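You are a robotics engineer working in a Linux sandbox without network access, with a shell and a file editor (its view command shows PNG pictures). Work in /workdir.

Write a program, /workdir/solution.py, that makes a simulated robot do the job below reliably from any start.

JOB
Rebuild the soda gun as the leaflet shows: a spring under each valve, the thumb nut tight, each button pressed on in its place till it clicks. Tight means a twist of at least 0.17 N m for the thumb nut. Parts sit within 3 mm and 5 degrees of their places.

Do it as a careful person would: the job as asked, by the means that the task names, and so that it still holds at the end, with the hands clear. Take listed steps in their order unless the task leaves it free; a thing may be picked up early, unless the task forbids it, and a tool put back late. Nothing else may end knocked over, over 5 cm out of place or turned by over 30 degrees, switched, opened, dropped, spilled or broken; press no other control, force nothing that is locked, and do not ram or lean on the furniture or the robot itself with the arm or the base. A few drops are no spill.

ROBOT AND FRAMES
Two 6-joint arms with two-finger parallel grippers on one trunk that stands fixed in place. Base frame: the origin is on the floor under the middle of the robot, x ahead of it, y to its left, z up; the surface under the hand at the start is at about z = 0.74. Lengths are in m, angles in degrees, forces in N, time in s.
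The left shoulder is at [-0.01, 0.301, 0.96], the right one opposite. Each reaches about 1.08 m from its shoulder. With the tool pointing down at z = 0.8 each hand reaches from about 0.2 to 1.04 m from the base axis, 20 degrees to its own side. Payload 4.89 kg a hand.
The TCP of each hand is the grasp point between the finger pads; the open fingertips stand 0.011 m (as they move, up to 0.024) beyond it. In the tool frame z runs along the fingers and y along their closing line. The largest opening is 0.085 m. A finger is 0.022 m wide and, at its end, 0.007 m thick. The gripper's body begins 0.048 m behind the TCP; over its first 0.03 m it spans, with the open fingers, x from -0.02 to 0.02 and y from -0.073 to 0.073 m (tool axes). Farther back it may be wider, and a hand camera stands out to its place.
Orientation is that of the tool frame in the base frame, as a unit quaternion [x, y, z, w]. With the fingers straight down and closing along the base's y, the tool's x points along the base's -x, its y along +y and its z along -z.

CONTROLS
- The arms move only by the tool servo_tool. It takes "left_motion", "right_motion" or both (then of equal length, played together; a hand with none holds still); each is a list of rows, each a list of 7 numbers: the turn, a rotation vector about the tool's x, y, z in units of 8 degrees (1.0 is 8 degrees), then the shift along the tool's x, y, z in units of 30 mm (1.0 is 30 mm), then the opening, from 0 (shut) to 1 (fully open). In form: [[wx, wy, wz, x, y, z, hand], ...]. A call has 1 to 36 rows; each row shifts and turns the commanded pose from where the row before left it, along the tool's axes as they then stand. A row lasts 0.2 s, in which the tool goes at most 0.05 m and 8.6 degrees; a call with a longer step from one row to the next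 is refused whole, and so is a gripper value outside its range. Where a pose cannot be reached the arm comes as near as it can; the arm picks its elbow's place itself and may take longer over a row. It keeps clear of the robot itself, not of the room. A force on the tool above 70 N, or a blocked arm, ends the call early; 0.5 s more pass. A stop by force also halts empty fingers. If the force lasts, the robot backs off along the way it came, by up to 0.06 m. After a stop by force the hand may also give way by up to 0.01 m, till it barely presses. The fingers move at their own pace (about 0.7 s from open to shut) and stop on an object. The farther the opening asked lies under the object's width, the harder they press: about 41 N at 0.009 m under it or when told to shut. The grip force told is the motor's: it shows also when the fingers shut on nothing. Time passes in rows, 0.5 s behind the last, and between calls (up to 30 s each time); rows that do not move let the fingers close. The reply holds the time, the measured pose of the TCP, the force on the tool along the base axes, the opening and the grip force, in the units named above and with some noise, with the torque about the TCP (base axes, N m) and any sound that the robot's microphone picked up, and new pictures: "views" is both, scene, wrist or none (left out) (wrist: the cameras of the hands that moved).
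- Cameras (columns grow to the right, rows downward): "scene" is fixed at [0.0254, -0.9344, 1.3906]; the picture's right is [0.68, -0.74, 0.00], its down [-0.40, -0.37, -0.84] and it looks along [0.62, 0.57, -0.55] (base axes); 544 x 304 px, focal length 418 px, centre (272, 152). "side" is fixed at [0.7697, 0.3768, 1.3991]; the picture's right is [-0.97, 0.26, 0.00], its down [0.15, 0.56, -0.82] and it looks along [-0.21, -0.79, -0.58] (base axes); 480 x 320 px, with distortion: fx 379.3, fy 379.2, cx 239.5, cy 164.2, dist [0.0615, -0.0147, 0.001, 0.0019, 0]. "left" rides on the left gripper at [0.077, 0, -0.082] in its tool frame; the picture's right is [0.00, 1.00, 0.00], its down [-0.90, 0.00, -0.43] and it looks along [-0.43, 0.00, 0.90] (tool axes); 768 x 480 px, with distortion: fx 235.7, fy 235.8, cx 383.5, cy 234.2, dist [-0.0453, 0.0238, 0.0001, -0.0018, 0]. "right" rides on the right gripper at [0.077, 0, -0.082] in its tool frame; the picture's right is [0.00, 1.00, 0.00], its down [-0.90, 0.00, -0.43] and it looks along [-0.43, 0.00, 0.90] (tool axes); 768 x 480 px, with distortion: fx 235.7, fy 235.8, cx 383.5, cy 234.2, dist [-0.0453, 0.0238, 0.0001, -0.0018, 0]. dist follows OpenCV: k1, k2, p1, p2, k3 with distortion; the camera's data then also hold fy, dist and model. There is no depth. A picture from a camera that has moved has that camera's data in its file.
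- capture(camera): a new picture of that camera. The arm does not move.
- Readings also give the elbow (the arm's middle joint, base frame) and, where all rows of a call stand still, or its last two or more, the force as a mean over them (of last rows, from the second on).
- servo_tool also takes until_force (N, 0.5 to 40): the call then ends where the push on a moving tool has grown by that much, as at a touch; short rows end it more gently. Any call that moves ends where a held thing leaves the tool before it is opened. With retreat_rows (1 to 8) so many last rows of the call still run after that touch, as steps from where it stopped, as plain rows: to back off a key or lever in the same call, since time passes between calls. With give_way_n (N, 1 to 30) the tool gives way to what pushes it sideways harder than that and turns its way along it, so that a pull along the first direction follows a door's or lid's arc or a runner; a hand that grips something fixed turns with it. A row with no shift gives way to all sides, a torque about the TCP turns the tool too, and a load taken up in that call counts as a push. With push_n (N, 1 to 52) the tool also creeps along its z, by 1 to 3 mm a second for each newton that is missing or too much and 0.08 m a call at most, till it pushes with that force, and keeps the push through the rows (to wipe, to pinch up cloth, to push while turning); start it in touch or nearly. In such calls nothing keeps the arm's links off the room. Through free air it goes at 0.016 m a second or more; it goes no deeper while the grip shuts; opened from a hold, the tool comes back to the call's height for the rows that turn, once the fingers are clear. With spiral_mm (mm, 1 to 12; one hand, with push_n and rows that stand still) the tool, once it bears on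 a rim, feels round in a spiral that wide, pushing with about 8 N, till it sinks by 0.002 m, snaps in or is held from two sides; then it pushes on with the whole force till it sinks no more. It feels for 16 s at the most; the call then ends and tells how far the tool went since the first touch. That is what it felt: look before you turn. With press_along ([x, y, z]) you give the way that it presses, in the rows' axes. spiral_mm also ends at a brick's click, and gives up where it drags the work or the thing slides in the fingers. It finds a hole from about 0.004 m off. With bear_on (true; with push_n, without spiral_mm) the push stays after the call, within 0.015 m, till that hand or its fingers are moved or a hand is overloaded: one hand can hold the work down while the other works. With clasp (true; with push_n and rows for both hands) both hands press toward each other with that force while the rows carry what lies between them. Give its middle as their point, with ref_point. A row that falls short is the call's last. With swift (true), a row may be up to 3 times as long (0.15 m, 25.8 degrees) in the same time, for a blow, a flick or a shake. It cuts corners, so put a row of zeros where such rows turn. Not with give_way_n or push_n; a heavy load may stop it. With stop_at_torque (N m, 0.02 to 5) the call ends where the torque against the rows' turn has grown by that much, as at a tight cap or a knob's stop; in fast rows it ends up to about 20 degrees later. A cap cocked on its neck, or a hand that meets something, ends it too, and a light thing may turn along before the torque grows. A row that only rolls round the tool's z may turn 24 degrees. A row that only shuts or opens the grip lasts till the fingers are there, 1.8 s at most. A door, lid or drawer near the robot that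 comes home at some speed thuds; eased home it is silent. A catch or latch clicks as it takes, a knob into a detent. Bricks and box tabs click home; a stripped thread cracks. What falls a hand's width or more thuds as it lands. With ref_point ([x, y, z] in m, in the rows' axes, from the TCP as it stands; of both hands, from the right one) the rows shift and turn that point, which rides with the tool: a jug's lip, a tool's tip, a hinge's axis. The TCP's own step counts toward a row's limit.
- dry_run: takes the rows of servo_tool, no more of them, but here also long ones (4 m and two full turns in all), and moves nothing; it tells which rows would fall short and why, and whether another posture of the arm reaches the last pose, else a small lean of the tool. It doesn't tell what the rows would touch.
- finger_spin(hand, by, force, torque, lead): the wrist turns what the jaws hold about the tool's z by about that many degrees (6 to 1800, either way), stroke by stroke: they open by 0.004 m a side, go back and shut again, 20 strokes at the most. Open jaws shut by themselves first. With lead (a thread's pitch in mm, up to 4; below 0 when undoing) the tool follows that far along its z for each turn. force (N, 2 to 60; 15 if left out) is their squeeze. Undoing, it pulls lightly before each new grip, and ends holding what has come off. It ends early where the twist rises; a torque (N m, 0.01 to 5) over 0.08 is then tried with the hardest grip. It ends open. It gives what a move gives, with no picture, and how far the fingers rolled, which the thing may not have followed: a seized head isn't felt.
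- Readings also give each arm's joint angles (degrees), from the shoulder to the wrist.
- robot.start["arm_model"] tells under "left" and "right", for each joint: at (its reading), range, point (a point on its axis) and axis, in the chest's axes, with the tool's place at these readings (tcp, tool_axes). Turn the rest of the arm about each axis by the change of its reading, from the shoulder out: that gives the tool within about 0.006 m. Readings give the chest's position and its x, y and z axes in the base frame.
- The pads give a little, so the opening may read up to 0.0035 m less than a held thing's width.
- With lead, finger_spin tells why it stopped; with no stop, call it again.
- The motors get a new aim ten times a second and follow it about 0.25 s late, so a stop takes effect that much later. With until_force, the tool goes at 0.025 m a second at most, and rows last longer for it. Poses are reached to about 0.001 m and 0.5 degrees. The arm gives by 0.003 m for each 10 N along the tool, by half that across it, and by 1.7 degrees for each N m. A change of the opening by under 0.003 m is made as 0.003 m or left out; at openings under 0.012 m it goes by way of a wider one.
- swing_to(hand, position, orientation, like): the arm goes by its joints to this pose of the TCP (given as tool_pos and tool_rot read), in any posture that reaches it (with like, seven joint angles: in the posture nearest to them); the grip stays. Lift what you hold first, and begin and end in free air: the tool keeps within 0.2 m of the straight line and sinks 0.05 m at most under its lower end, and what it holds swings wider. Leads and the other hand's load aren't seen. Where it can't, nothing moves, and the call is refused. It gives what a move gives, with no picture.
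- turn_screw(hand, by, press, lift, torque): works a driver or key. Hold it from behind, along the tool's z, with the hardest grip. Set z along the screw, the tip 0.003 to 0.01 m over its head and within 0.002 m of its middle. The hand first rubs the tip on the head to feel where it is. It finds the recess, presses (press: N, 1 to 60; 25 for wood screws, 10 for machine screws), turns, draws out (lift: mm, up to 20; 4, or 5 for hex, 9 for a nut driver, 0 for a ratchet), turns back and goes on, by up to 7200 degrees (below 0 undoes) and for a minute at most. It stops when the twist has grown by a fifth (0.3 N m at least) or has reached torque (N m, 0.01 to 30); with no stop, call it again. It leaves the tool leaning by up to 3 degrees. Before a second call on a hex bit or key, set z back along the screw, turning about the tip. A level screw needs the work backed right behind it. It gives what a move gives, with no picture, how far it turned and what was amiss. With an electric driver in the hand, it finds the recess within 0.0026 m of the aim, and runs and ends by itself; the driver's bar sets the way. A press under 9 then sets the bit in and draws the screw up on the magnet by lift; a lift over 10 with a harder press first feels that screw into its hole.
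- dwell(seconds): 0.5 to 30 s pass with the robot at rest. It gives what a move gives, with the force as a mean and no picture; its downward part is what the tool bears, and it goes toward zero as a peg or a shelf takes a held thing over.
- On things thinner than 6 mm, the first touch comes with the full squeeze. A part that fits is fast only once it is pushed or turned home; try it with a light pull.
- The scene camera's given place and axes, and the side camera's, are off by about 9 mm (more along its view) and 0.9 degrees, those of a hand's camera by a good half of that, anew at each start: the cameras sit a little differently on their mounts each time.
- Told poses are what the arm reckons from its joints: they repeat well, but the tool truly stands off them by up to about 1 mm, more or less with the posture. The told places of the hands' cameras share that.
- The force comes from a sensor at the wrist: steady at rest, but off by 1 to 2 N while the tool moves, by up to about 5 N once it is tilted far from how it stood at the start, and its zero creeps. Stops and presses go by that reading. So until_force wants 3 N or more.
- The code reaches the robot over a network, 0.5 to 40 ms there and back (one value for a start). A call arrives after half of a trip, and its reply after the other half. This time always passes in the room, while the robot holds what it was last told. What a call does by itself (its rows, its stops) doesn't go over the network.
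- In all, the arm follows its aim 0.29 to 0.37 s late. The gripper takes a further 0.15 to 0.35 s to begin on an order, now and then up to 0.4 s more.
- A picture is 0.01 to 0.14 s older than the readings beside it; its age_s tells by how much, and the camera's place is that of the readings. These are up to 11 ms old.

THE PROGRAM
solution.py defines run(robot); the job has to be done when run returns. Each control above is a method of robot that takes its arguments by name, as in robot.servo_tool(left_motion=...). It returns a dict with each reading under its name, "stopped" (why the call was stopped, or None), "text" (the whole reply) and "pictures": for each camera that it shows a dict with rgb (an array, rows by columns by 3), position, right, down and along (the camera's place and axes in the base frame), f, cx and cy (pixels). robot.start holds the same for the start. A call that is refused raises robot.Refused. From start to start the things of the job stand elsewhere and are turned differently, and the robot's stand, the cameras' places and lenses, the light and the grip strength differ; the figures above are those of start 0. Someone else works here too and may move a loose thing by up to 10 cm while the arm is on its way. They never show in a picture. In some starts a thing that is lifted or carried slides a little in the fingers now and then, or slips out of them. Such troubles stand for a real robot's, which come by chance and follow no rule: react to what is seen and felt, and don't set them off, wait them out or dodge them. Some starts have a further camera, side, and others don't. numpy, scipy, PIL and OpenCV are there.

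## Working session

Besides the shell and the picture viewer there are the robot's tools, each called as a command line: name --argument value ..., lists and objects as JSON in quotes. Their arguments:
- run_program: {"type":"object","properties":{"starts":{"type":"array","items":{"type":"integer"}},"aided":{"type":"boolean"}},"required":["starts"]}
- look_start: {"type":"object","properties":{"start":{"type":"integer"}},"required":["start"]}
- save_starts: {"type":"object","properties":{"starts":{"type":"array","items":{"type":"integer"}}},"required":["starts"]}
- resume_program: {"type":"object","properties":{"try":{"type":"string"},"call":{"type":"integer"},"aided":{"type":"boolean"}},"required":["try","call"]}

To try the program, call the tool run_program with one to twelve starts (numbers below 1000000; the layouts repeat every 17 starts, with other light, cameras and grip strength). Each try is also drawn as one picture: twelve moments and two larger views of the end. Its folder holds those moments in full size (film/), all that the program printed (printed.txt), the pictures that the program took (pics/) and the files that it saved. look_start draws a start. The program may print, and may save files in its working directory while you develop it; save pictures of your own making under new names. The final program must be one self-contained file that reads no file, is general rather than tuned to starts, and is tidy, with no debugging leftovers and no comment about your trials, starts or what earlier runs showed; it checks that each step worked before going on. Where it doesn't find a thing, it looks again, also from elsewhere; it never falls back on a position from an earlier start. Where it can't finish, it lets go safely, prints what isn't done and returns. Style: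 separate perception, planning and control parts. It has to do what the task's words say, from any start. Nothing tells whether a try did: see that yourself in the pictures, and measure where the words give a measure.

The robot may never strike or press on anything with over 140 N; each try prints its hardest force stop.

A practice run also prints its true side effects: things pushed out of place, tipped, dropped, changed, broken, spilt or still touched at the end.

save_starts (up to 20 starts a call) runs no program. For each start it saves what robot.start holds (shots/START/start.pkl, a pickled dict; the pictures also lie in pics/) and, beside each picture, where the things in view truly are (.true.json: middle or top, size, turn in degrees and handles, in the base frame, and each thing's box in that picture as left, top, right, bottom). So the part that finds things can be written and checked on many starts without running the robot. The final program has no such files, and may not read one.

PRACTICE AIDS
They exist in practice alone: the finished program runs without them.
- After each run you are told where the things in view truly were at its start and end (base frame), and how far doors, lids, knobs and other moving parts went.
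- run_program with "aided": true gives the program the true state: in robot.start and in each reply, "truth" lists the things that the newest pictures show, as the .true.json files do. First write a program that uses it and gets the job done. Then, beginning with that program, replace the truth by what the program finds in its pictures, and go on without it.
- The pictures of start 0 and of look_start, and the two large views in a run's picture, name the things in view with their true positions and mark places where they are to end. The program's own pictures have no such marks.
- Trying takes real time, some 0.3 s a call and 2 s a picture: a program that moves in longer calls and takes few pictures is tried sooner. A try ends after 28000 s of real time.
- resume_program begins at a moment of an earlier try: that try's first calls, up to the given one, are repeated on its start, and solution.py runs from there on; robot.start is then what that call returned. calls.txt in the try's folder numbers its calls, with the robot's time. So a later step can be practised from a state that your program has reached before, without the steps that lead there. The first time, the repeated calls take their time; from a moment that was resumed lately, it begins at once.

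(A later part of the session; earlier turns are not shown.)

```bash
cd /workdir && cat src/20_plan.py
```

```text
# ======================================================================
# Planning
# ======================================================================
def patch_points(origin, first, second, step):
    """Points on the parallelogram that two vectors span."""
    a, b = (np.linspace(0, 1, int(np.linalg.norm(side) / step) + 2) for side in (first, second))
    return (origin + a[:, None, None] * first + b[None, :, None] * second).reshape(-1, 3)


def box_points(low, high, step=0.004):
    """Points on the top and the sides of a box."""
    low = np.array(low, float)
    x, y, z = np.diag(np.array(high) - low)
    faces = [(low + z, x, y), (low, x, z), (low + y, x, z), (low, y, z), (low + x, y, z)]
    return np.vstack([patch_points(*face, step) for face in faces])


def within(point, box):
    """Whether a point lies over or under a box."""
    return bool(np.all(point[:2] > box[0][:2]) and np.all(point[:2] < box[1][:2]))


@dataclass
class Scene:
    """What is known of the bench."""
    gun: Frame
    leaflets: list = field(default_factory=list)
    rack: Frame = None
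    rest: Frame = None      # the block on which the plate lay, in the plate's frame
    plate: Frame = None     # while it is loose
    clutter: np.ndarray = field(default_factory=lambda: np.zeros((0, 3)))
    parts: list = field(default_factory=list)       # the loose ones
    fitted: list = field(default_factory=list)      # those that stand on the gun
    covered: bool = False   # whether the plate is on

    def forget(self, part):
        """Strike out whatever is known at a part's place."""
        self.parts = [other for other in self.parts if np.linalg.norm(other.centre - part.centre) > 0.0115]

    def note(self, part):
        self.forget(part)
        self.parts.append(part)

    def flat_things(self, margin):
        """(frame, box) of the loose plate and of its rest."""
        things = []
        if self.plate:
            things.append((self.plate, plate_box(min(self.plate.p[2] - TABLE_Z, 0.02), margin)))
        if self.rest:
            things.append((self.rest, plate_box(self.rest.p[2] - TABLE_Z, margin - 0.005)))
        return things

    def tall_solids(self, margin=0.003):
        return (gun_solids(self.gun, margin) + [self.gun.world(box_corners(*GUN_FITTINGS))]
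                + [leaflet_solid(*leaflet, margin) for leaflet in self.leaflets])

    def solids(self, margin=0.003):
        """The corners of the convex things that block the sight."""
        return self.tall_solids(margin) + [frame.world(box_corners(*box)) for frame, box in self.flat_things(margin)]

    def on_gun(self, point):
        return within(self.gun.local(point), GUN_BOXES[0])

    def level(self, point, radius=1.0):
        """The height of what a standing part of some radius, or a lying one, rests on at a place."""
        if self.on_gun(point):
            on_stud = 0.01 < radius < 1 and np.linalg.norm((self.gun.local(point) - STUD)[:2]) < 0.003
            return self.gun.p[2] + (STUD_HEIGHT - NUT_ENTRY if on_stud else self.covered * PLATE_SEAT)
        if self.rack and within(self.rack.local(point), RACK_BOX):
            gaps = np.linalg.norm((DIMPLES - self.rack.local(point))[:, :2], axis=1)
            return self.rack.p[2] + (radius < DIMPLE_RADIUS and gaps.min() < 0.005) * DIMPLES[0, 2]
        if within(self.gun.local(point), GUN_FOOT):
            return self.gun.p[2] + GUN_FOOT[1][2]
        return TABLE_Z

    def misleading(self, point):
        """Whether corners, screws or clutter at a place could pass for a part."""
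        spots = [self.gun.world(box_corners(*(np.array(GUN_FOOT) + [[0.006], [-0.006]]))), self.clutter]
        spots += [self.rack.world(box_corners(*RACK_BOX))] if self.rack else []
        return np.linalg.norm((np.vstack(spots) - point)[:, :2], axis=1).min() < 0.014

    def in_clutter(self, point):
        tall = self.clutter[self.clutter[:, 2] > TABLE_Z + 0.04]
        return bool(np.any(np.linalg.norm((tall - point)[:, :2], axis=1) < 0.004))

    @property
    def near(self):
        """The x short of which the table, or the arm's reach, ends."""
        return max(NEAREST_X, self.gun.p[0] - 0.48)

    @property
    def far(self):
        """The x beyond which the hand might meet the wall behind the leaflets."""
        return self.gun.p[0] + 0.29

    def obstacles(self, without=None):
        """Points on all things but one."""
        clouds = [self.gun.world(box_points(*box)) for box in GUN_BOXES + [GUN_FOOT]]
        if self.covered:
            clouds.append(self.gun.world(box_points(*plate_box(PLATE_THICKNESS)) + UP * PLATE_SEAT))
        clouds += [frame.world(box_points(*box)) for frame, box in self.flat_things(0.0) if frame is not without]
        if self.rack:
            clouds.append(self.rack.world(box_points(*RACK_BOX)))
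        for leaflet in self.leaflets:
            corners = leaflet_solid(*leaflet, 0.001)
            clouds.append(patch_points(corners[2], corners[3] - corners[2], corners[4] - corners[2], 0.007))
            for foot, top, back in corners[2:].reshape(3, 2, 3).swapaxes(0, 1):
                clouds += [np.linspace(foot + share * (back - foot), top, 30) for share in np.linspace(0, 1, 20)]
        clouds.append(patch_points([self.far + 0.02, -0.9, TABLE_Z], np.array([0, 1.3, 0]), 0.35 * UP, 0.02))
        clutter = self.clutter
        for part in self.parts + self.fitted:
            if part.doubt < 0.8:
                clutter = clutter[(np.linalg.norm((clutter - part.centre)[:, :2], axis=1) > part.radius + 0.009)
                                  | (clutter[:, 2] > TABLE_Z + 0.04)]
                clouds += [part.circle(radius, height, 12) for radius, low, high in SHAPES[part.kind]
                           for height in (low, (low + high) / 2, high) if part is not without]
        return np.vstack(clouds + [clutter])


def arm_posture(pose):
    """The middle lines of wrist and forearm, or None if the pose is out of the arm's reach."""
    wrist = pose.p - WRIST_LENGTH * pose.R[:, 2]
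    span = wrist - SHOULDER
    distance = np.linalg.norm(span[:2])
    if distance < 0.26:
        return None
    turn = bearing(span) - np.degrees(np.arcsin(WRIST_SIDE / distance))
    side = heading(turn + 90)
    link = unit(np.cross(pose.R[:, 2], side))
    roll = np.degrees(np.arctan2(np.cross(pose.R[:, 0], link) @ pose.R[:, 2], -pose.R[:, 0] @ link))
    knuckle = wrist - WRIST_LINK * link
    end = knuckle - WRIST_SIDE * side
    stretch = np.linalg.norm(end - SHOULDER)
    if not 0.17 < stretch < UPPER_ARM + FOREARM - 0.006 or abs(roll) > 168 or abs(turn - pose.spin - roll) > 120:
        return None
    along = (UPPER_ARM ** 2 - FOREARM ** 2 + stretch ** 2) / (2 * stretch)
    line = (end - SHOULDER) / stretch
    elbow = SHOULDER + along * line + np.sqrt(UPPER_ARM ** 2 - along ** 2) * np.cross(line, side)
    return np.array([[wrist - 0.025 * pose.R[:, 2], wrist], [wrist, knuckle - 0.025 * link],
                     [knuckle, end - 0.03 * side], [end, elbow]])


def hand_boxes(opening):
    """Boxes that enclose the hand and its camera, in the tool's frame."""
    inner, tip = opening / 2, fingertip(opening)
    knuckle, elbow = inner + 0.032, 0.066 + 0.165 * inner
    boxes = [((-0.011, inner, tip - 0.007), (0.011, inner + 0.0075, tip)),
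             ((-0.011, inner, tip - 0.044), (0.011, inner + 0.0135, tip - 0.007)),
             ((-0.014, inner - 0.002, tip - 0.060), (0.014, knuckle, tip - 0.042)),
             ((-0.020, 0.0, -0.100), (0.020, elbow, -0.064))]
    link = np.linspace([knuckle, tip - 0.054], [elbow, -0.076], 6)
    boxes += [((-0.019, 0.0, back), (0.019, outer, front)) for (_, front), (outer, back) in zip(link, link[1:])]
    boxes += [((a[0], -b[1], a[2]), (b[0], -a[1], b[2])) for a, b in boxes]
    boxes += [((-0.038, -0.038, -0.21), (0.038, 0.038, -0.095)),
              ((-0.057, -0.019, -0.13), (-0.028, 0.019, -0.081)),
              ((0.030, -0.017, -0.126), (0.104, 0.017, -0.082))]
    return np.array(boxes)


def load_box(held):
    """A box about a small part or the plate, given in the tool's frame."""
    if isinstance(held, Part):
        points = np.vstack([held.circle(held.radius, height) for height in (0.0, held.length)])
    else:
        points = held.world(box_corners(*plate_box(PLATE_THICKNESS)))
    return points.min(axis=0), points.max(axis=0)


def box_distance(points, boxes):
    """The least distance from some points to some boxes; negative inside."""
    if not len(points):
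        return np.inf
    gaps = np.maximum(boxes[:, 0] - points[:, None], points[:, None] - boxes[:, 1])
    return float(np.min(np.linalg.norm(gaps.clip(0), axis=-1) + gaps.max(axis=-1).clip(max=0)))


def segment_distance(points, start, end):
    if not len(points):
        return np.inf
    share = ((points - start) @ (end - start) / np.sum((end - start) ** 2)).clip(0, 1)
    return float(np.linalg.norm(points - start - share[:, None] * (end - start), axis=1).min())


def clearance(pose, boxes, obstacles):
    """How far hand and wrist stay from the obstacles, up to 0.02; minus infinity out of reach."""
    links = arm_posture(pose)
    if links is None:
        return -np.inf
    points = pose.local(obstacles)
    low, high = boxes[:, 0].min(axis=0) - 0.02, boxes[:, 1].max(axis=0) + 0.02
    gap = box_distance(points[np.all((points > low) & (points < high), axis=1)], boxes)
    high_ones = obstacles[obstacles[:, 2] > links[..., 2].min() - 0.085]
    return min(0.02, gap, *(segment_distance(high_ones, *link) - radius for link, radius in zip(links, LINK_RADII)))


def within_reach(pose):
    """The pose, drawn toward the shoulder as far as is needed to reach it."""
    inward = unit((SHOULDER - pose.p) * [1, 1, 0])
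    poses = (pose.moved(inward * shift) for shift in np.arange(0, 0.3, 0.004))
    return next((pose for pose in poses if arm_posture(pose) is not None), pose)


def between(start, end, step, turn_step):
    """Evenly spaced poses after `start` up to `end`."""
    count = max(np.linalg.norm(end.p - start.p) / step,
                np.hypot(end.pitch - start.pitch, end.spin - start.spin) / turn_step)
    count = int(np.ceil(count - 1e-6))
    return [start.toward(end, (k + 1) / count) for k in range(count)]


def plan_route(start, goal, boxes, obstacles, hub):
    """Waypoints from one free pose to another, as low and direct as the obstacles allow."""
    def lifted(pose, z, like=None):
        like = like or pose
        return within_reach(Pose([*pose.p[:2], max(z, pose.p[2])], like.spin, like.pitch))

    def routes():
        if np.linalg.norm(goal.p - start.p) < 0.1:
            yield [goal]
        for z in (TABLE_Z + 0.095, TABLE_Z + 0.125, TABLE_Z + 0.155, TABLE_Z + 0.19):
            up, over = lifted(start, z), lifted(goal, z)
            yield [up, over, goal]
            yield [up, lifted(start, z, goal), over, goal]
            yield [up, lifted(goal, z, start), over, goal]
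        for z in (TABLE_Z + 0.12, TABLE_Z + 0.16, TABLE_Z + 0.2):
            out, back = (lifted(pose.moved(-pose.R[:, 2] * 0.05), z) for pose in (start, goal))
            middle = Pose([*hub[:2], z])
            yield [out, lifted(middle, z, start), lifted(middle, z, goal), back, goal]

    wanted = min(0.012, *(clearance(pose, boxes, obstacles) - 0.001 for pose in (start, goal)))
    best = (-np.inf, None)
    for route in routes():
        least = np.inf
        for pose in (pose for a, b in zip([start] + route, route) for pose in between(a, b, 0.015, 8)):
            least = min(least, clearance(pose, boxes, obstacles))
            if least <= best[0]:
                break
        if least >= wanted and least > -np.inf:
            return route
        best = max(best, (least, route), key=lambda entry: entry[0])
    return best[1] if best[0] > min(0.002, wanted - 0.002) else None


def camera_pose(place, spin, pitch):
    """The pose of the tool that puts the camera at a place."""
    return Pose(place - Pose(np.zeros(3), spin, pitch).world(CAMERA_PLACE), spin, pitch)


def plan_look(target, size, opening, obstacles, spin, slant=0):
    """A free pose from which the camera sees a thing of some size from near by, or None.

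    As far as may be it looks toward the bearing `spin`, and `slant` off the vertical.
    """
    def cost(option):
        distance, lean, turn, pitch = option
        aside = 0.00012 * abs(turn) + (0.002 * abs(wrap(turn)) if slant else 0.0)
        return distance + 0.0022 * abs(lean - slant) + 0.0005 * abs(pitch) + aside

    boxes = hand_boxes(opening)
    others = obstacles[np.linalg.norm(obstacles - target, axis=1) > size]
    options = product((0.135, 0.16, 0.19, 0.23, 0.28), (0, 8, 18, 28, 40, 50), range(-360, 361, 30), (0, 20, -20, -40))
    for distance, lean, turn, pitch in sorted(options, key=cost):
        spread = np.degrees(np.arctan(size / distance))
        if not FREE_SIGHT[0] + spread < lean + pitch < FREE_SIGHT[1] - spread:
            continue
        camera = target + distance * (UP * np.cos(np.radians(lean)) - heading(spin + turn) * np.sin(np.radians(lean)))
        pose = camera_pose(camera, spin + turn, pitch)
        if (pose.p[2] > TABLE_Z + 0.06 and arm_posture(pose) is not None
                and segment_distance(others, target, camera) > 0.011 and clearance(pose, boxes, obstacles) > 0.012):
            return pose
    return None


@dataclass
class Grasp:
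    """A way to hold a part."""
    pose: Pose
    width: float
    turn: float = 0.0       # the change of pitch with which to set it down again
    slack: float = 0.012    # how much wider the fingers open for it
    rough: bool = False     # whether it may turn between them as they close

    opening = property(lambda self: self.width + self.slack)
    hover = property(lambda self: self.pose.moved(UP * 0.012 - self.pose.R[:, 2] * 0.028))


GRIP_HEIGHT = {"spring": 0.007, "spool": 0.017, "nut": 0.005, "button": 0.008}
PAD_GAP = 0.0015    # between a fingertip and the surface under it


def pad_pose(point, inset, width, spin, pitch):
    """The pose in which the fingertips' edges pass a point at `inset` from their lower corners."""
    tool = Pose(np.zeros(3), spin, pitch)
    upward = tool.R[:, 0] * np.sign(tool.R[2, 0] + 1e-9)
    return Pose(point + upward * (PAD_HALF_WIDTH - inset) - tool.R[:, 2] * fingertip(width), spin, pitch)


def pad_lean(pitch):
    """Which point of a leaning fingertip's edge to grip with: its inset, and its least height over the surface."""
    inset = PAD_HALF_WIDTH * (1 - 0.6 * min(1.0, abs(pitch) / 45))
    return inset, inset * np.sin(np.radians(abs(pitch))) + PAD_GAP


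def plain_grasp(part, spin, pitch, turn=0.0):
    """A grasp across a standing part, or on a lying one from above."""
    inset, rise = pad_lean(pitch)
    if part.lying:
        lengthwise = abs(heading(spin) @ part.axis) < 0.5
        point = (part.centre if lengthwise else part.along(np.mean(part.body[1:]))) + UP * (rise - part.radius)
        width = part.length if lengthwise else 2 * part.radius
    else:
        height = GRIP_HEIGHT[part.kind] if part.upright else 0.0
        point = part.centre + UP * (max(height, rise + 0.001) - part.length / 2)
        width = 2 * SHAPES[part.kind][-1][0]
    return Grasp(pad_pose(point, inset, width, spin, pitch), width, turn)


def outstretched_grasp(part, spin, pitch):
    """A strongly leaning grasp on a standing part; a spool's stem is taken with the pads' far corners."""
    grasp = plain_grasp(part, spin, pitch)
    if part.kind == "spool":
        grasp.pose = pad_pose(part.along(0.0205), 0.014, grasp.width, spin, pitch)
    return grasp


def rough_grasp(part, spin, pitch, aside):
    """A grasp from any side, with the pads off the part's middle by `aside`; it only serves to move the part."""
    middle, forward, closing = part.along(np.mean(part.body[1:])), heading(spin), heading(spin + 90)
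    outline = np.vstack([part.circle(radius, height, 12) for radius, low, high in SHAPES[part.kind]
                         for height in np.linspace(low, high, 4)]) - middle
    across = outline[np.abs(outline @ forward - aside) < PAD_HALF_WIDTH + 0.003] @ closing
    inset, rise = pad_lean(pitch)
    point = middle + forward * aside + closing * (across.min() + across.max()) / 2 + UP * (outline[:, 2].min() + rise)
    return Grasp(pad_pose(point, inset, 0.012, spin, pitch), np.ptp(across), rough=True)


def raising_grasp(part, spin, pitch):
    """A slanting grasp on the top end of a lying part; a quarter turn of the hand then stands it up.

    A spool is taken by its body where the pads then pass its foot by little, and else by its stem.
    """
    slant = np.radians(abs(pitch))
    inset = (part.radius - PAD_GAP) / np.sin(slant)
    height, width = (2 * PAD_HALF_WIDTH - inset) * np.cos(slant) - 0.001, 2 * part.radius
    if part.kind == "spool":
        height, width = (0.007, width) if abs(pitch) > 45 else (0.0205, 2 * SHAPES["spool"][-1][0])
    return Grasp(pad_pose(part.along(height), inset, width, spin, pitch), width, -90.0 * np.sign(pitch))


def grasp_choices(part):
    """Lists of grasps, the most useful kind first: ready to fit, ready to turn, only to move."""
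    spins = np.arange(-170, 200, 10.0)
    leaning = (10, -10, 20, -20, 30, -30, 40, -40)
    if part.upright:
        yield [plain_grasp(part, spin, 0) for spin in spins]
        yield [plain_grasp(part, spin, pitch) for spin in spins for pitch in leaning]
        yield [outstretched_grasp(part, spin + nudge, sign * pitch)
               for spin in spins for nudge in (0, 5) for pitch in (36, 38, 40, 42, 45, 48) for sign in (1, -1)]
    elif part.lying:
        yaw = bearing(part.axis)
        ends = [part, replace(part, axis=-part.axis)] if part.kind == "spring" else [part]
        yield [raising_grasp(end, bearing(end.axis * pitch) + lap, pitch)
               for end in ends for pitch in (50, -40) for lap in (0, 360)]
        for across in (0, 90):
            yield [plain_grasp(part, yaw + across + turn, pitch)
                   for turn in range(-360, 361, 180) for pitch in (0, *leaning)]
    else:
        yield [plain_grasp(part, spin, pitch, -90.0 * np.sign(pitch)) for spin in spins for pitch in (50, -40)]
        yield [plain_grasp(part, spin, pitch) for spin in spins for pitch in (0, *leaning)]
    ways = [(pitch, 0.0) for pitch in (0, *leaning, 50, -50)] + list(product((0, 15, -15), (0.006, -0.006)))
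    yield [rough_grasp(part, spin, pitch, aside) for spin in spins for pitch, aside in ways]


def grasp_clearance(grasp, obstacles):
    boxes = hand_boxes(grasp.opening)
    least = np.inf
    for share in (0.0, 1.0, 0.5):
        least = min(least, clearance(grasp.pose.toward(grasp.hover, share), boxes, obstacles))
        if least < 0:
            break
    return least


def best_grasp(grasps, obstacles, spin):
    """(clearance, grasp): a clear one that leans little and is near a spin."""
    def cost(grasp):
        return 1e-4 * abs(grasp.pose.pitch) + 8e-6 * abs(grasp.pose.spin - spin)

    best = (-np.inf, -np.inf, None)
    for grasp in sorted(grasps, key=cost):
        if best[0] >= 0.009 - cost(grasp):
            break
        gap = grasp_clearance(grasp, obstacles)
        worth = min(gap, 0.009, 3 * gap - 0.007) - cost(grasp)
        best = max(best, (worth, gap, grasp), key=lambda entry: entry[0])
    return best[1:]


def plan_grasp(part, obstacles, spin):
    """The most useful grasp that is clear of other things, if need be with the fingers barely open; or None."""
    tight = []
    for grasps in grasp_choices(part):
        for slack in (0.012, 0.007):
            gap, grasp = best_grasp([replace(grasp, slack=slack) for grasp in grasps], obstacles, spin)
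            if gap > 0.0033:
                return grasp
            tight.append((gap, grasp))
    gap, grasp = max(tight, key=lambda entry: entry[0])
    return grasp if gap > 0.0005 else None


def easy_to_take(part, obstacles):
    """Whether there is room for the most useful kind of grasp, also if the part turns a little as it is let go."""
    ways = (replace(part, axis=turn_about(UP, angle) @ part.axis) for angle in (0, 20, -20))
    return all(any(grasp_clearance(grasp, obstacles) > 0.005 for grasp in next(grasp_choices(way))) for way in ways)


def plan_set_down(held, grasp, scene):
    """Where to set a held part (given in the tool's frame) down in the open: (grasp there, part there), or None."""
    obstacles = scene.obstacles()
    grid = level_grid([scene.gun.p[0] - 0.14, scene.gun.p[1] - 0.12, TABLE_Z + 0.01], 0.3, 0.02).reshape(-1, 3)
    distance = np.linalg.norm((grid - SHOULDER)[:, :2], axis=1)
    grid = grid[(distance > 0.42) & (distance < 0.72) & (grid[:, 0] > 0.42) & (grid[:, 0] < scene.gun.p[0])]
    room = cKDTree(obstacles).query(grid)[0].clip(0, 0.09) - 0.04 * np.linalg.norm(grid - scene.gun.p, axis=1)
    spins = sorted(np.arange(-170, 200, 15.0), key=lambda spin: abs(spin - grasp.pose.spin))
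    second_best = None
    for spot, spin in product(grid[np.argsort(-room)[:12]], spins):
        tool = Pose(np.zeros(3), spin, grasp.pose.pitch + grasp.turn)
        part = replace(held, centre=spot).resting(TABLE_Z, tool.R @ held.axis)
        tool = tool.moved(part.centre - tool.world(held.centre))
        lowest = tool.world(box_corners(*hand_boxes(grasp.width)[0]))[:, 2].min()
        there = Grasp(tool.moved(UP * max(0.0, TABLE_Z + 0.0005 - lowest)), grasp.width)
        if grasp_clearance(there, obstacles) > 0.008:
            if easy_to_take(part, obstacles):
                return there, part
            second_best = second_best or (there, part)
    return second_best


def plan_plate_grasp(plate, obstacles, gun):
    """A clear grasp across the plate, as near its middle as may be, or None."""
    best = (-np.inf, None)
    for shift, turn in product(np.arange(-0.045, 0.046, 0.005), range(-360, 361, 180)):
        along, spin = np.mean(PLATE_ENDS) + shift, plate.yaw + turn
        corners = plate.world(box_corners((along - PAD_HALF_WIDTH, -PLATE_WIDTH / 2, 0.0),
                                          (along + PAD_HALF_WIDTH, PLATE_WIDTH / 2, 0.0)))
        depth = min(0.0075, corners[:, 2].min() - TABLE_Z - 0.001)
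        pitch = np.degrees(np.arcsin(plate.R[:, 2] @ heading(spin)))
        grasp = Grasp(pad_pose(plate.world([along, 0.0, -depth]), PAD_HALF_WIDTH, PLATE_WIDTH, spin, pitch),
                      PLATE_WIDTH)
        gap = min(grasp_clearance(grasp, obstacles), 0.005)
        worth = gap - 0.07 * abs(shift) - 5e-6 * abs(spin - gun.yaw) - 0.001 * (turn % 360 != 0)
        if gap > 0.0005:
            best = max(best, (worth, grasp), key=lambda entry: entry[0])
    return best[1]


def reachable_spin(point, yaw, step, near):
    """Of the spins yaw + k * step at which the upright tool reaches a point, the one nearest another."""
    spins = [spin for spin in yaw + np.arange(-360, 361, step) if arm_posture(Pose(point, spin)) is not None]
    return min(spins, key=lambda spin: abs(spin - near), default=yaw)


def survey_poses(gun, style):
    """Poses from which to see the bench about the gun; each style looks from elsewhere."""
    if style == 0:
        spin, columns, rows = 0, (0.06, -0.12, -0.30), (0.22, 0.0, -0.25)
    else:
        spin, columns = (-90 if style == 1 else 90), (0.075, -0.11, -0.33)
        rows = np.array([0.26, 0.09, -0.08, -0.25, -0.42]) + heading(spin)[1] * 0.05
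    poses = [within_reach(Pose([gun.p[0] + x, gun.p[1] + y, TABLE_Z + 0.175], spin))
             for k, x in enumerate(columns) for y in rows[::(-1) ** k]]
    return [pose for pose in poses if arm_posture(pose) is not None]
```

```bash
cd /workdir && cat src/30_arm.py; sed -n 1,260p src/40_job.py
```

```text
# ======================================================================
# Control
# ======================================================================
class Unfinished(Exception):
    """The job cannot go on."""


class Setback(Exception):
    """A move went wrong; the step can be tried again."""


class Arm:
    """The right arm: keeps track of the commanded pose and turns poses into servo rows."""

    def __init__(self, robot):
        self.robot, self.reading = robot, robot.start
        self.calibration = Calibration()
        self.opening = MAX_OPENING
        self.holding = False
        self.clicks = 0         # how often a catch was heard to take
        self.popped = False     # whether one was heard to let go
        self.adopt_measured_pose()

    position = property(lambda self: np.array(self.reading["right_tool_pos"]))
    width = property(lambda self: self.reading["right_width"])
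    stopped = property(lambda self: self.reading["stopped"])

    def listen(self, reply):
        heard = str(reply.get("heard"))
        self.clicks += "snap" in heard or "click" in heard
        self.popped |= "pop" in heard
        return reply

    def adopt_measured_pose(self):
        """Take the measured pose for the commanded one, after the robot has moved the latter by itself."""
        self.commanded = Frame(Rotation.from_quat(self.reading["right_tool_rot"]).as_matrix(), self.position)
        joints, (_, closing, along) = self.reading["right_joint angles"], self.commanded.R.T
        spin = joints[0] - joints[-1] + wrap(bearing(closing) - 90 - joints[0] + joints[-1])
        self.pose = Pose(self.position, spin, np.degrees(np.arctan2(-along @ heading(spin), -along[2])))
        self.exact = False

    def swing(self, pose):
        """Go to a pose by the joints; this makes the commanded pose exactly known."""
        try:
            self.reading = self.listen(self.robot.swing_to(
                hand="right", position=pose.p.tolist(), orientation=Rotation.from_matrix(pose.R).as_quat().tolist(),
                like=self.reading["right_joint angles"]))
        except self.robot.Refused:
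            return self.adopt_measured_pose()
        self.pose = self.commanded = pose
        self.exact = True
        if self.stopped:
            self.adopt_measured_pose()
        self.check_hold()

    def play(self, poses, **options):
        """Go through poses, one to a row; False if the move was stopped."""
        if self.commanded is not self.pose:
            poses = [self.pose] + poses
        for first in range(0, len(poses), 36):
            path = [self.commanded] + poses[first:first + 36]
            rows = [[*(Rotation.from_matrix(a.R.T @ b.R).as_rotvec(degrees=True) / 8).tolist(),
                     *(a.local(b.p) / 0.03).tolist(), self.opening / MAX_OPENING] for a, b in zip(path, path[1:])]
            self.reading = self.listen(self.robot.servo_tool(right_motion=rows, **options))
            self.pose = self.commanded = path[-1]
            if self.stopped:
                self.adopt_measured_pose()
                break
        self.check_hold()
        return not self.stopped

    def check_hold(self):
        if self.holding and self.width < self.opening + 0.0035:
            self.holding = False
            raise Setback("the held thing has left the fingers")

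    def follow(self, waypoints):
        """Go through free air along straight lines, and come to rest."""
        poses = []
        for start, end in zip([self.pose] + waypoints, waypoints):
            leg = between(start, end, 0.04 if np.linalg.norm((end.p - start.p)[:2]) > 0.06 else 0.025, 8)
            poses += leg + leg[-1:]
        goal = waypoints[-1]
        if not self.play(poses + [goal]):
            raise Setback("the arm was stopped on its way")
        miss = np.linalg.norm(self.position - goal.p)
        if miss > 0.012:
            self.adopt_measured_pose()
            raise Setback("the arm fell short")
        if miss > 0.0015 or not self.exact:
            self.swing(goal)

    def shift(self, vector):
        """A short straight move away from the work."""
        self.play(between(self.pose, self.pose.moved(vector), 0.012, 8))

    def back_off(self):
        with suppress(Setback):
            self.shift(UP * 0.02)

    def rise_to(self, z):
        if self.pose.p[2] < z:
            self.shift(UP * (z - self.pose.p[2]))

    def probe(self, goal, slow=0.008, force=4.0, step=0.002):
        """Go toward a pose, slowly over the last stretch, till something is touched; returns what is left."""
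        distance = np.linalg.norm(goal.p - self.pose.p)
        near = self.pose.toward(goal, max(0.0, 1 - slow / distance))
        self.play(between(self.pose, near, 0.005, 8) + between(near, goal, step, 8), until_force=force)
        return float(np.linalg.norm(goal.p - self.position))

    def feel_for_hole(self, millimetres):
        self.play([self.pose] * 2, push_n=4, spiral_mm=millimetres)
        self.adopt_measured_pose()

    def grip(self, opening):
        self.opening, self.holding = opening, False
        self.play([self.pose])
        return self.width

    def screw(self, by, torque):
        """Turn a held nut stroke by stroke; True if the twist stopped it. The fingers end open."""
        self.holding = False
        self.reading = self.robot.finger_spin(hand="right", by=by, force=15, torque=torque, lead=np.sign(by) * 1.0)
        self.opening = self.width
        self.adopt_measured_pose()
        return bool(self.stopped)

    def look(self):
        picture = self.listen(self.robot.capture(camera="right"))["pictures"]["right"]
        return View(picture, self.width, self.calibration)


MOST_SURVEYS = 12


class Handler:
    """Finds the things on the bench and brings them into the hand."""

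    def __init__(self, robot):
        self.robot, self.arm = robot, Arm(robot)
        self.scene = None
        self.surveys = 0
        self.troubles = []      # places at which a look or a grasp came to nothing
        self.first_seen = []    # the parts as they were laid out
        self.held = None        # the thing taken last, in the tool's frame, till it is let go
        self.grasp = None

    # ---- moving ----
    def travel(self, goal):
        """Go to a free pose, round the things on the bench."""
        boxes = hand_boxes(max(self.arm.width, self.arm.opening))
        if self.held:
            boxes = np.concatenate([boxes, [load_box(self.held)]])
        hub = self.scene.gun.p - [0.17, 0.0, 0.0]
        route = plan_route(self.arm.pose, goal, boxes, self.scene.obstacles(), hub)
        if route is None:
            raise Setback("no free way")
        self.arm.follow(route)

    def look_at(self, point, spin, size=0.02, slant=0):
        pose = plan_look(point, size, max(self.arm.width, self.arm.opening), self.scene.obstacles(), spin, slant)
        if pose is None:
            raise Setback("no place to look from")
        self.travel(pose)
        return self.arm.look()

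    def look_round(self, point, spin, size=0.02):
        """Slanting pictures of a place from four sides."""
        return [self.look_at(point, turn, size, slant=40) for turn in sorted(wrap(spin + np.arange(0, 360, 90)))]

    # ---- finding ----
    def explore(self):
        """Find the gun, calibrate the camera on it and map the bench."""
        self.robot.swing_to(hand="left", position=[0.40, 0.42, 1.15], orientation=[0, 1, 0, 0],
                            like=self.robot.start["left_joint angles"])
        gun, overviews = None, []
        for place in ([0.72, -0.28], [0.80, 0.05], [0.80, -0.55], [0.60, -0.1], [0.60, -0.45]):
            if gun and len(overviews) >= 3:
                break
            pose = Pose([*place, TABLE_Z + 0.34], 0, -12)
            if not overviews:
                self.arm.swing(pose)
            self.arm.follow([pose])
            overviews.append(self.look_and_centre())
            gun = gun or find_gun(overviews[-1], pose.p + [0.03, 0.0, 0.0], 0.25)
        if gun is None:
            raise Unfinished("the gun was not found")
        gun = self.calibrate_camera(gun)
        overviews = [View(view.picture, view.opening, self.arm.calibration) for view in overviews]
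        self.scene = Scene(gun, find_leaflets(overviews, gun))
        self.survey(with_plate=True)
        self.first_seen = list(self.scene.parts)

    def look_and_centre(self):
        """A picture, after which the camera's told place is tied to the arm's."""
        view = self.arm.look()
        self.arm.calibration.offset = self.arm.calibration.offset + view.tool.p - self.arm.position
        return View(view.picture, view.opening, self.arm.calibration)

    def calibrate_camera(self, gun):
        """Look at the bores from all round to learn how the camera sits; returns the gun's exact frame."""
        calibration, views, offsets = self.arm.calibration, [], []
        self.arm.follow([within_reach(Pose([*gun.p[:2], TABLE_Z + 0.30]))])
        stations = [(0, 0.07, 0.0, 0.12), (90, 0.0, 0.0, 0.09), (90, 0.06, 0.05, 0.05),
                    (0, 0.0, 0.0, 0.07), (-90, 0.06, -0.05, 0.05), (-90, 0.0, 0.0, 0.09)]
        for lift in (0.0, 0.02):
            for spin, ahead, side, height in stations:
                place = gun.p + heading(spin) * ahead + heading(spin + 90) * side + UP * (height + lift)
                self.arm.follow([within_reach(Pose(place, spin))])
                views.append(self.look_and_centre())
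                offsets.append(calibration.offset)
            calibration.offset = np.mean(offsets, axis=0)
            views = [View(view.picture, view.opening, calibration) for view in views]
            mount, exact_gun, error = calibrate(views, gun)
            if error < 0.6:
                calibration.mount = mount
                calibration.white = white_balance(views[:1], exact_gun)
                return exact_gun
        raise Unfinished("the camera could not be calibrated on the gun")

    def survey(self, with_plate=False):
        """Look over the whole bench, each time from other places, and note where the loose things are."""
        scene, views = self.scene, []
        self.arm.opening = MAX_OPENING
        self.arm.follow([within_reach(Pose([*self.arm.pose.p[:2], TABLE_Z + 0.175], self.arm.pose.spin))])
        for pose in survey_poses(scene.gun, self.surveys % 3):
            self.travel(pose)
            views.append(self.arm.look())
        self.surveys += 1
        if with_plate:
            scene.plate = find_plate(views, scene.tall_solids())
            scene.rest = scene.rest or scene.plate
        scene.rack = scene.rack or find_rack(views, scene.gun, scene.solids())
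        grid = level_grid([scene.gun.p[0] - 0.06, scene.gun.p[1] - 0.07, TABLE_Z + 0.007], 0.46, 0.002)
        scene.clutter = find_clutter(views, scene, grid)
        self.update_parts(views, grid)

    def update_parts(self, views, grid):
        """Replace what is known of the small parts where some pictures show the bench."""
        found, seen = spot_parts(views, self.scene, grid)
        shown = grid[ndi.binary_erosion(seen, iterations=6)]
        self.scene.parts = [part for part in self.scene.parts
                            if not np.any(np.linalg.norm((shown - part.centre)[:, :2], axis=1) < 0.002)]
        for part in found:
            self.scene.note(part)

    def trouble_at(self, part):
        return sum(np.linalg.norm(place - part.centre) < 0.012 for place in self.troubles)

    def inspect(self, part):
        """A close look at a part and its neighbours; returns it as it now is, or None.

        One picture from above will do for a part that plainly stands where it stood at first.
        """
        scene = self.scene
        self.arm.opening = 2 * part.radius + 0.012
        views = [self.look_at(part.centre, scene.gun.yaw + 90 * self.trouble_at(part))]
        fresh = identify(views, part.centre, scene)
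        if fresh and fresh.score > 0.4 and not (
                fresh.upright and fresh.doubt < 0 and not self.trouble_at(part)
                and any(np.linalg.norm(fresh.centre - other.centre) < 0.004 for other in self.first_seen)):
            views += self.look_round(fresh.centre, bearing(fresh.axis))
            fresh = identify(views, fresh.centre, scene)
        found = fresh and fresh.doubt < 1 and fresh.name == part.name
        self.update_parts(views[:1], level_grid([*part.centre[:2], TABLE_Z + 0.007], 0.055 if found else 0.13, 0.002))
        scene.forget(part)
        if fresh and fresh.doubt < 1:
            scene.note(fresh)
        return fresh if found else None

    def find(self, name):
        """A part of some name that has just been seen from close by.

        Of equally sure ones, those that take a leaning hand come first, while the gun is still bare.
        """
        def rank(part):
            doubt = max(part.doubt, 0.2) + 0.6 * self.scene.misleading(part.centre)
            return -1.0 if self.scene.on_gun(part.centre) else doubt + 0.5 * self.trouble_at(part)

        def order(part):
            easy = arm_posture(Pose(part.centre + UP * 0.02)) is not None
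            return rank(part), easy, np.linalg.norm(part.centre - SHOULDER)

        for surveys, patience in enumerate((0.85, 1.1, 1.7, 2.5)):
            if surveys and self.surveys < MOST_SURVEYS:
                self.survey()
            while known := [part for part in self.scene.parts
                            if part.name == name and rank(part) < patience and self.trouble_at(part) < 5]:
                part = min(known, key=order)
                try:
                    if fresh := self.inspect(part):
                        return fresh
                except Setback:
                    self.arm.back_off()
                self.troubles.append(part.centre)
        raise Unfinished(f"no {name} was found that can be taken")

    # ---- grasping ----
    def take(self, held, grasp, squeeze=0.0):
        """Close on a thing and lift it; False if it isn't there or something is in the way."""
        arm = self.arm
        arm.opening = grasp.opening
        self.travel(grasp.hover)
        least = 0.004 if grasp.rough else grasp.width - 0.003
        if arm.probe(grasp.pose, slow=0.0) < 0.0025 and least < arm.grip(squeeze) < grasp.width + 0.0018:
            self.held, self.grasp, arm.holding = held, grasp, True
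            return True
        arm.grip(grasp.opening)
        arm.play(between(arm.pose, grasp.hover, 0.012, 8))
        return False

    def lift(self):
        clear = self.grasp.pose.moved(UP * 0.007)
        self.arm.play(between(self.arm.pose, clear, 0.007, 8) + between(clear, self.grasp.hover, 0.012, 8))

    def let_go(self, slack):
        self.held = None
        self.arm.grip(self.grasp.width + slack)

    def pick(self, part):
        """Lift a part that has just been seen; None if there is no room for the hand, False if it is missed."""
        grasp = plan_grasp(part, self.scene.obstacles(without=part), self.scene.gun.yaw)
        if grasp is None:
            return None
        self.scene.forget(part)
        try:
            if self.take(replace(part, centre=grasp.pose.local(part.centre), axis=part.axis @ grasp.pose.R), grasp):
                self.lift()
        finally:
            if not self.arm.holding:
                self.scene.note(part)
        return self.arm.holding

    def fetch(self, name):
        """Bring a part into the upright hand.

        A part that lies, or that the upright hand cannot get at, is first stood up in the open.
        """
        for _ in range(12):
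            part = self.find(name)
            picked = self.pick(part)
            if picked and part.upright and self.grasp.pose.pitch == 0 and not self.grasp.rough:
                return
            if picked:
                self.put_away()
            elif picked is False or not self.make_room(part):
                self.troubles.append(part.centre)
        raise Unfinished(f"the {name} could not be picked up")

    def make_room(self, part):
        """Set aside a neighbour that is in the way of a part; False if there is none."""
        scene = self.scene
        others = [other for other in scene.parts if other is not part and other.doubt < 0.5
                  and np.linalg.norm(other.centre - part.centre) < 0.17]
        if not plan_grasp(part, replace(scene, parts=[]).obstacles(), scene.gun.yaw):
            return False
        for other in sorted(others, key=lambda other: np.linalg.norm(other.centre - part.centre)):
            if plan_grasp(other, scene.obstacles(without=other), scene.gun.yaw):
                other = self.inspect(other)
                if other and self.pick(other):
                    self.put_away()
                    return True
                break
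        return False

    def fetch_plate(self):
        """Bring the plate into the hand; False if that has to be tried again."""
        scene = self.scene
        if scene.plate is None:
            self.survey(with_plate=True)
            return False
        self.arm.opening = PLATE_WIDTH + 0.012
        view = self.look_at(scene.plate.world([np.mean(PLATE_ENDS), 0.0, 0.0]), wrap(scene.plate.yaw), 0.052)
        plate = scene.plate = find_plate([view], [], (scene.plate.p[2] - PLATE_THICKNESS, TABLE_Z))
        if plate and plate.R[2, 2] > 0.999 and plate.p[2] > TABLE_Z + PLATE_REST:
            scene.rest = plate
        grasp = plate and plan_plate_grasp(plate, scene.obstacles(without=plate), scene.gun)
        if not grasp or not self.take(Frame(grasp.pose.R.T @ plate.R, grasp.pose.local(plate.p)), grasp, 0.04):
            return False
        scene.plate = None
        self.lift()
        return True

    def put_away(self):
        """Set the held part on an open piece of the table, or the plate back where it lay."""
        held, there = self.held, self.grasp
        if isinstance(held, Part):
            there, part = plan_set_down(held, there, self.scene) or (None, None)
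        if there is None:
            raise Unfinished("there is no room to set a part down")
```

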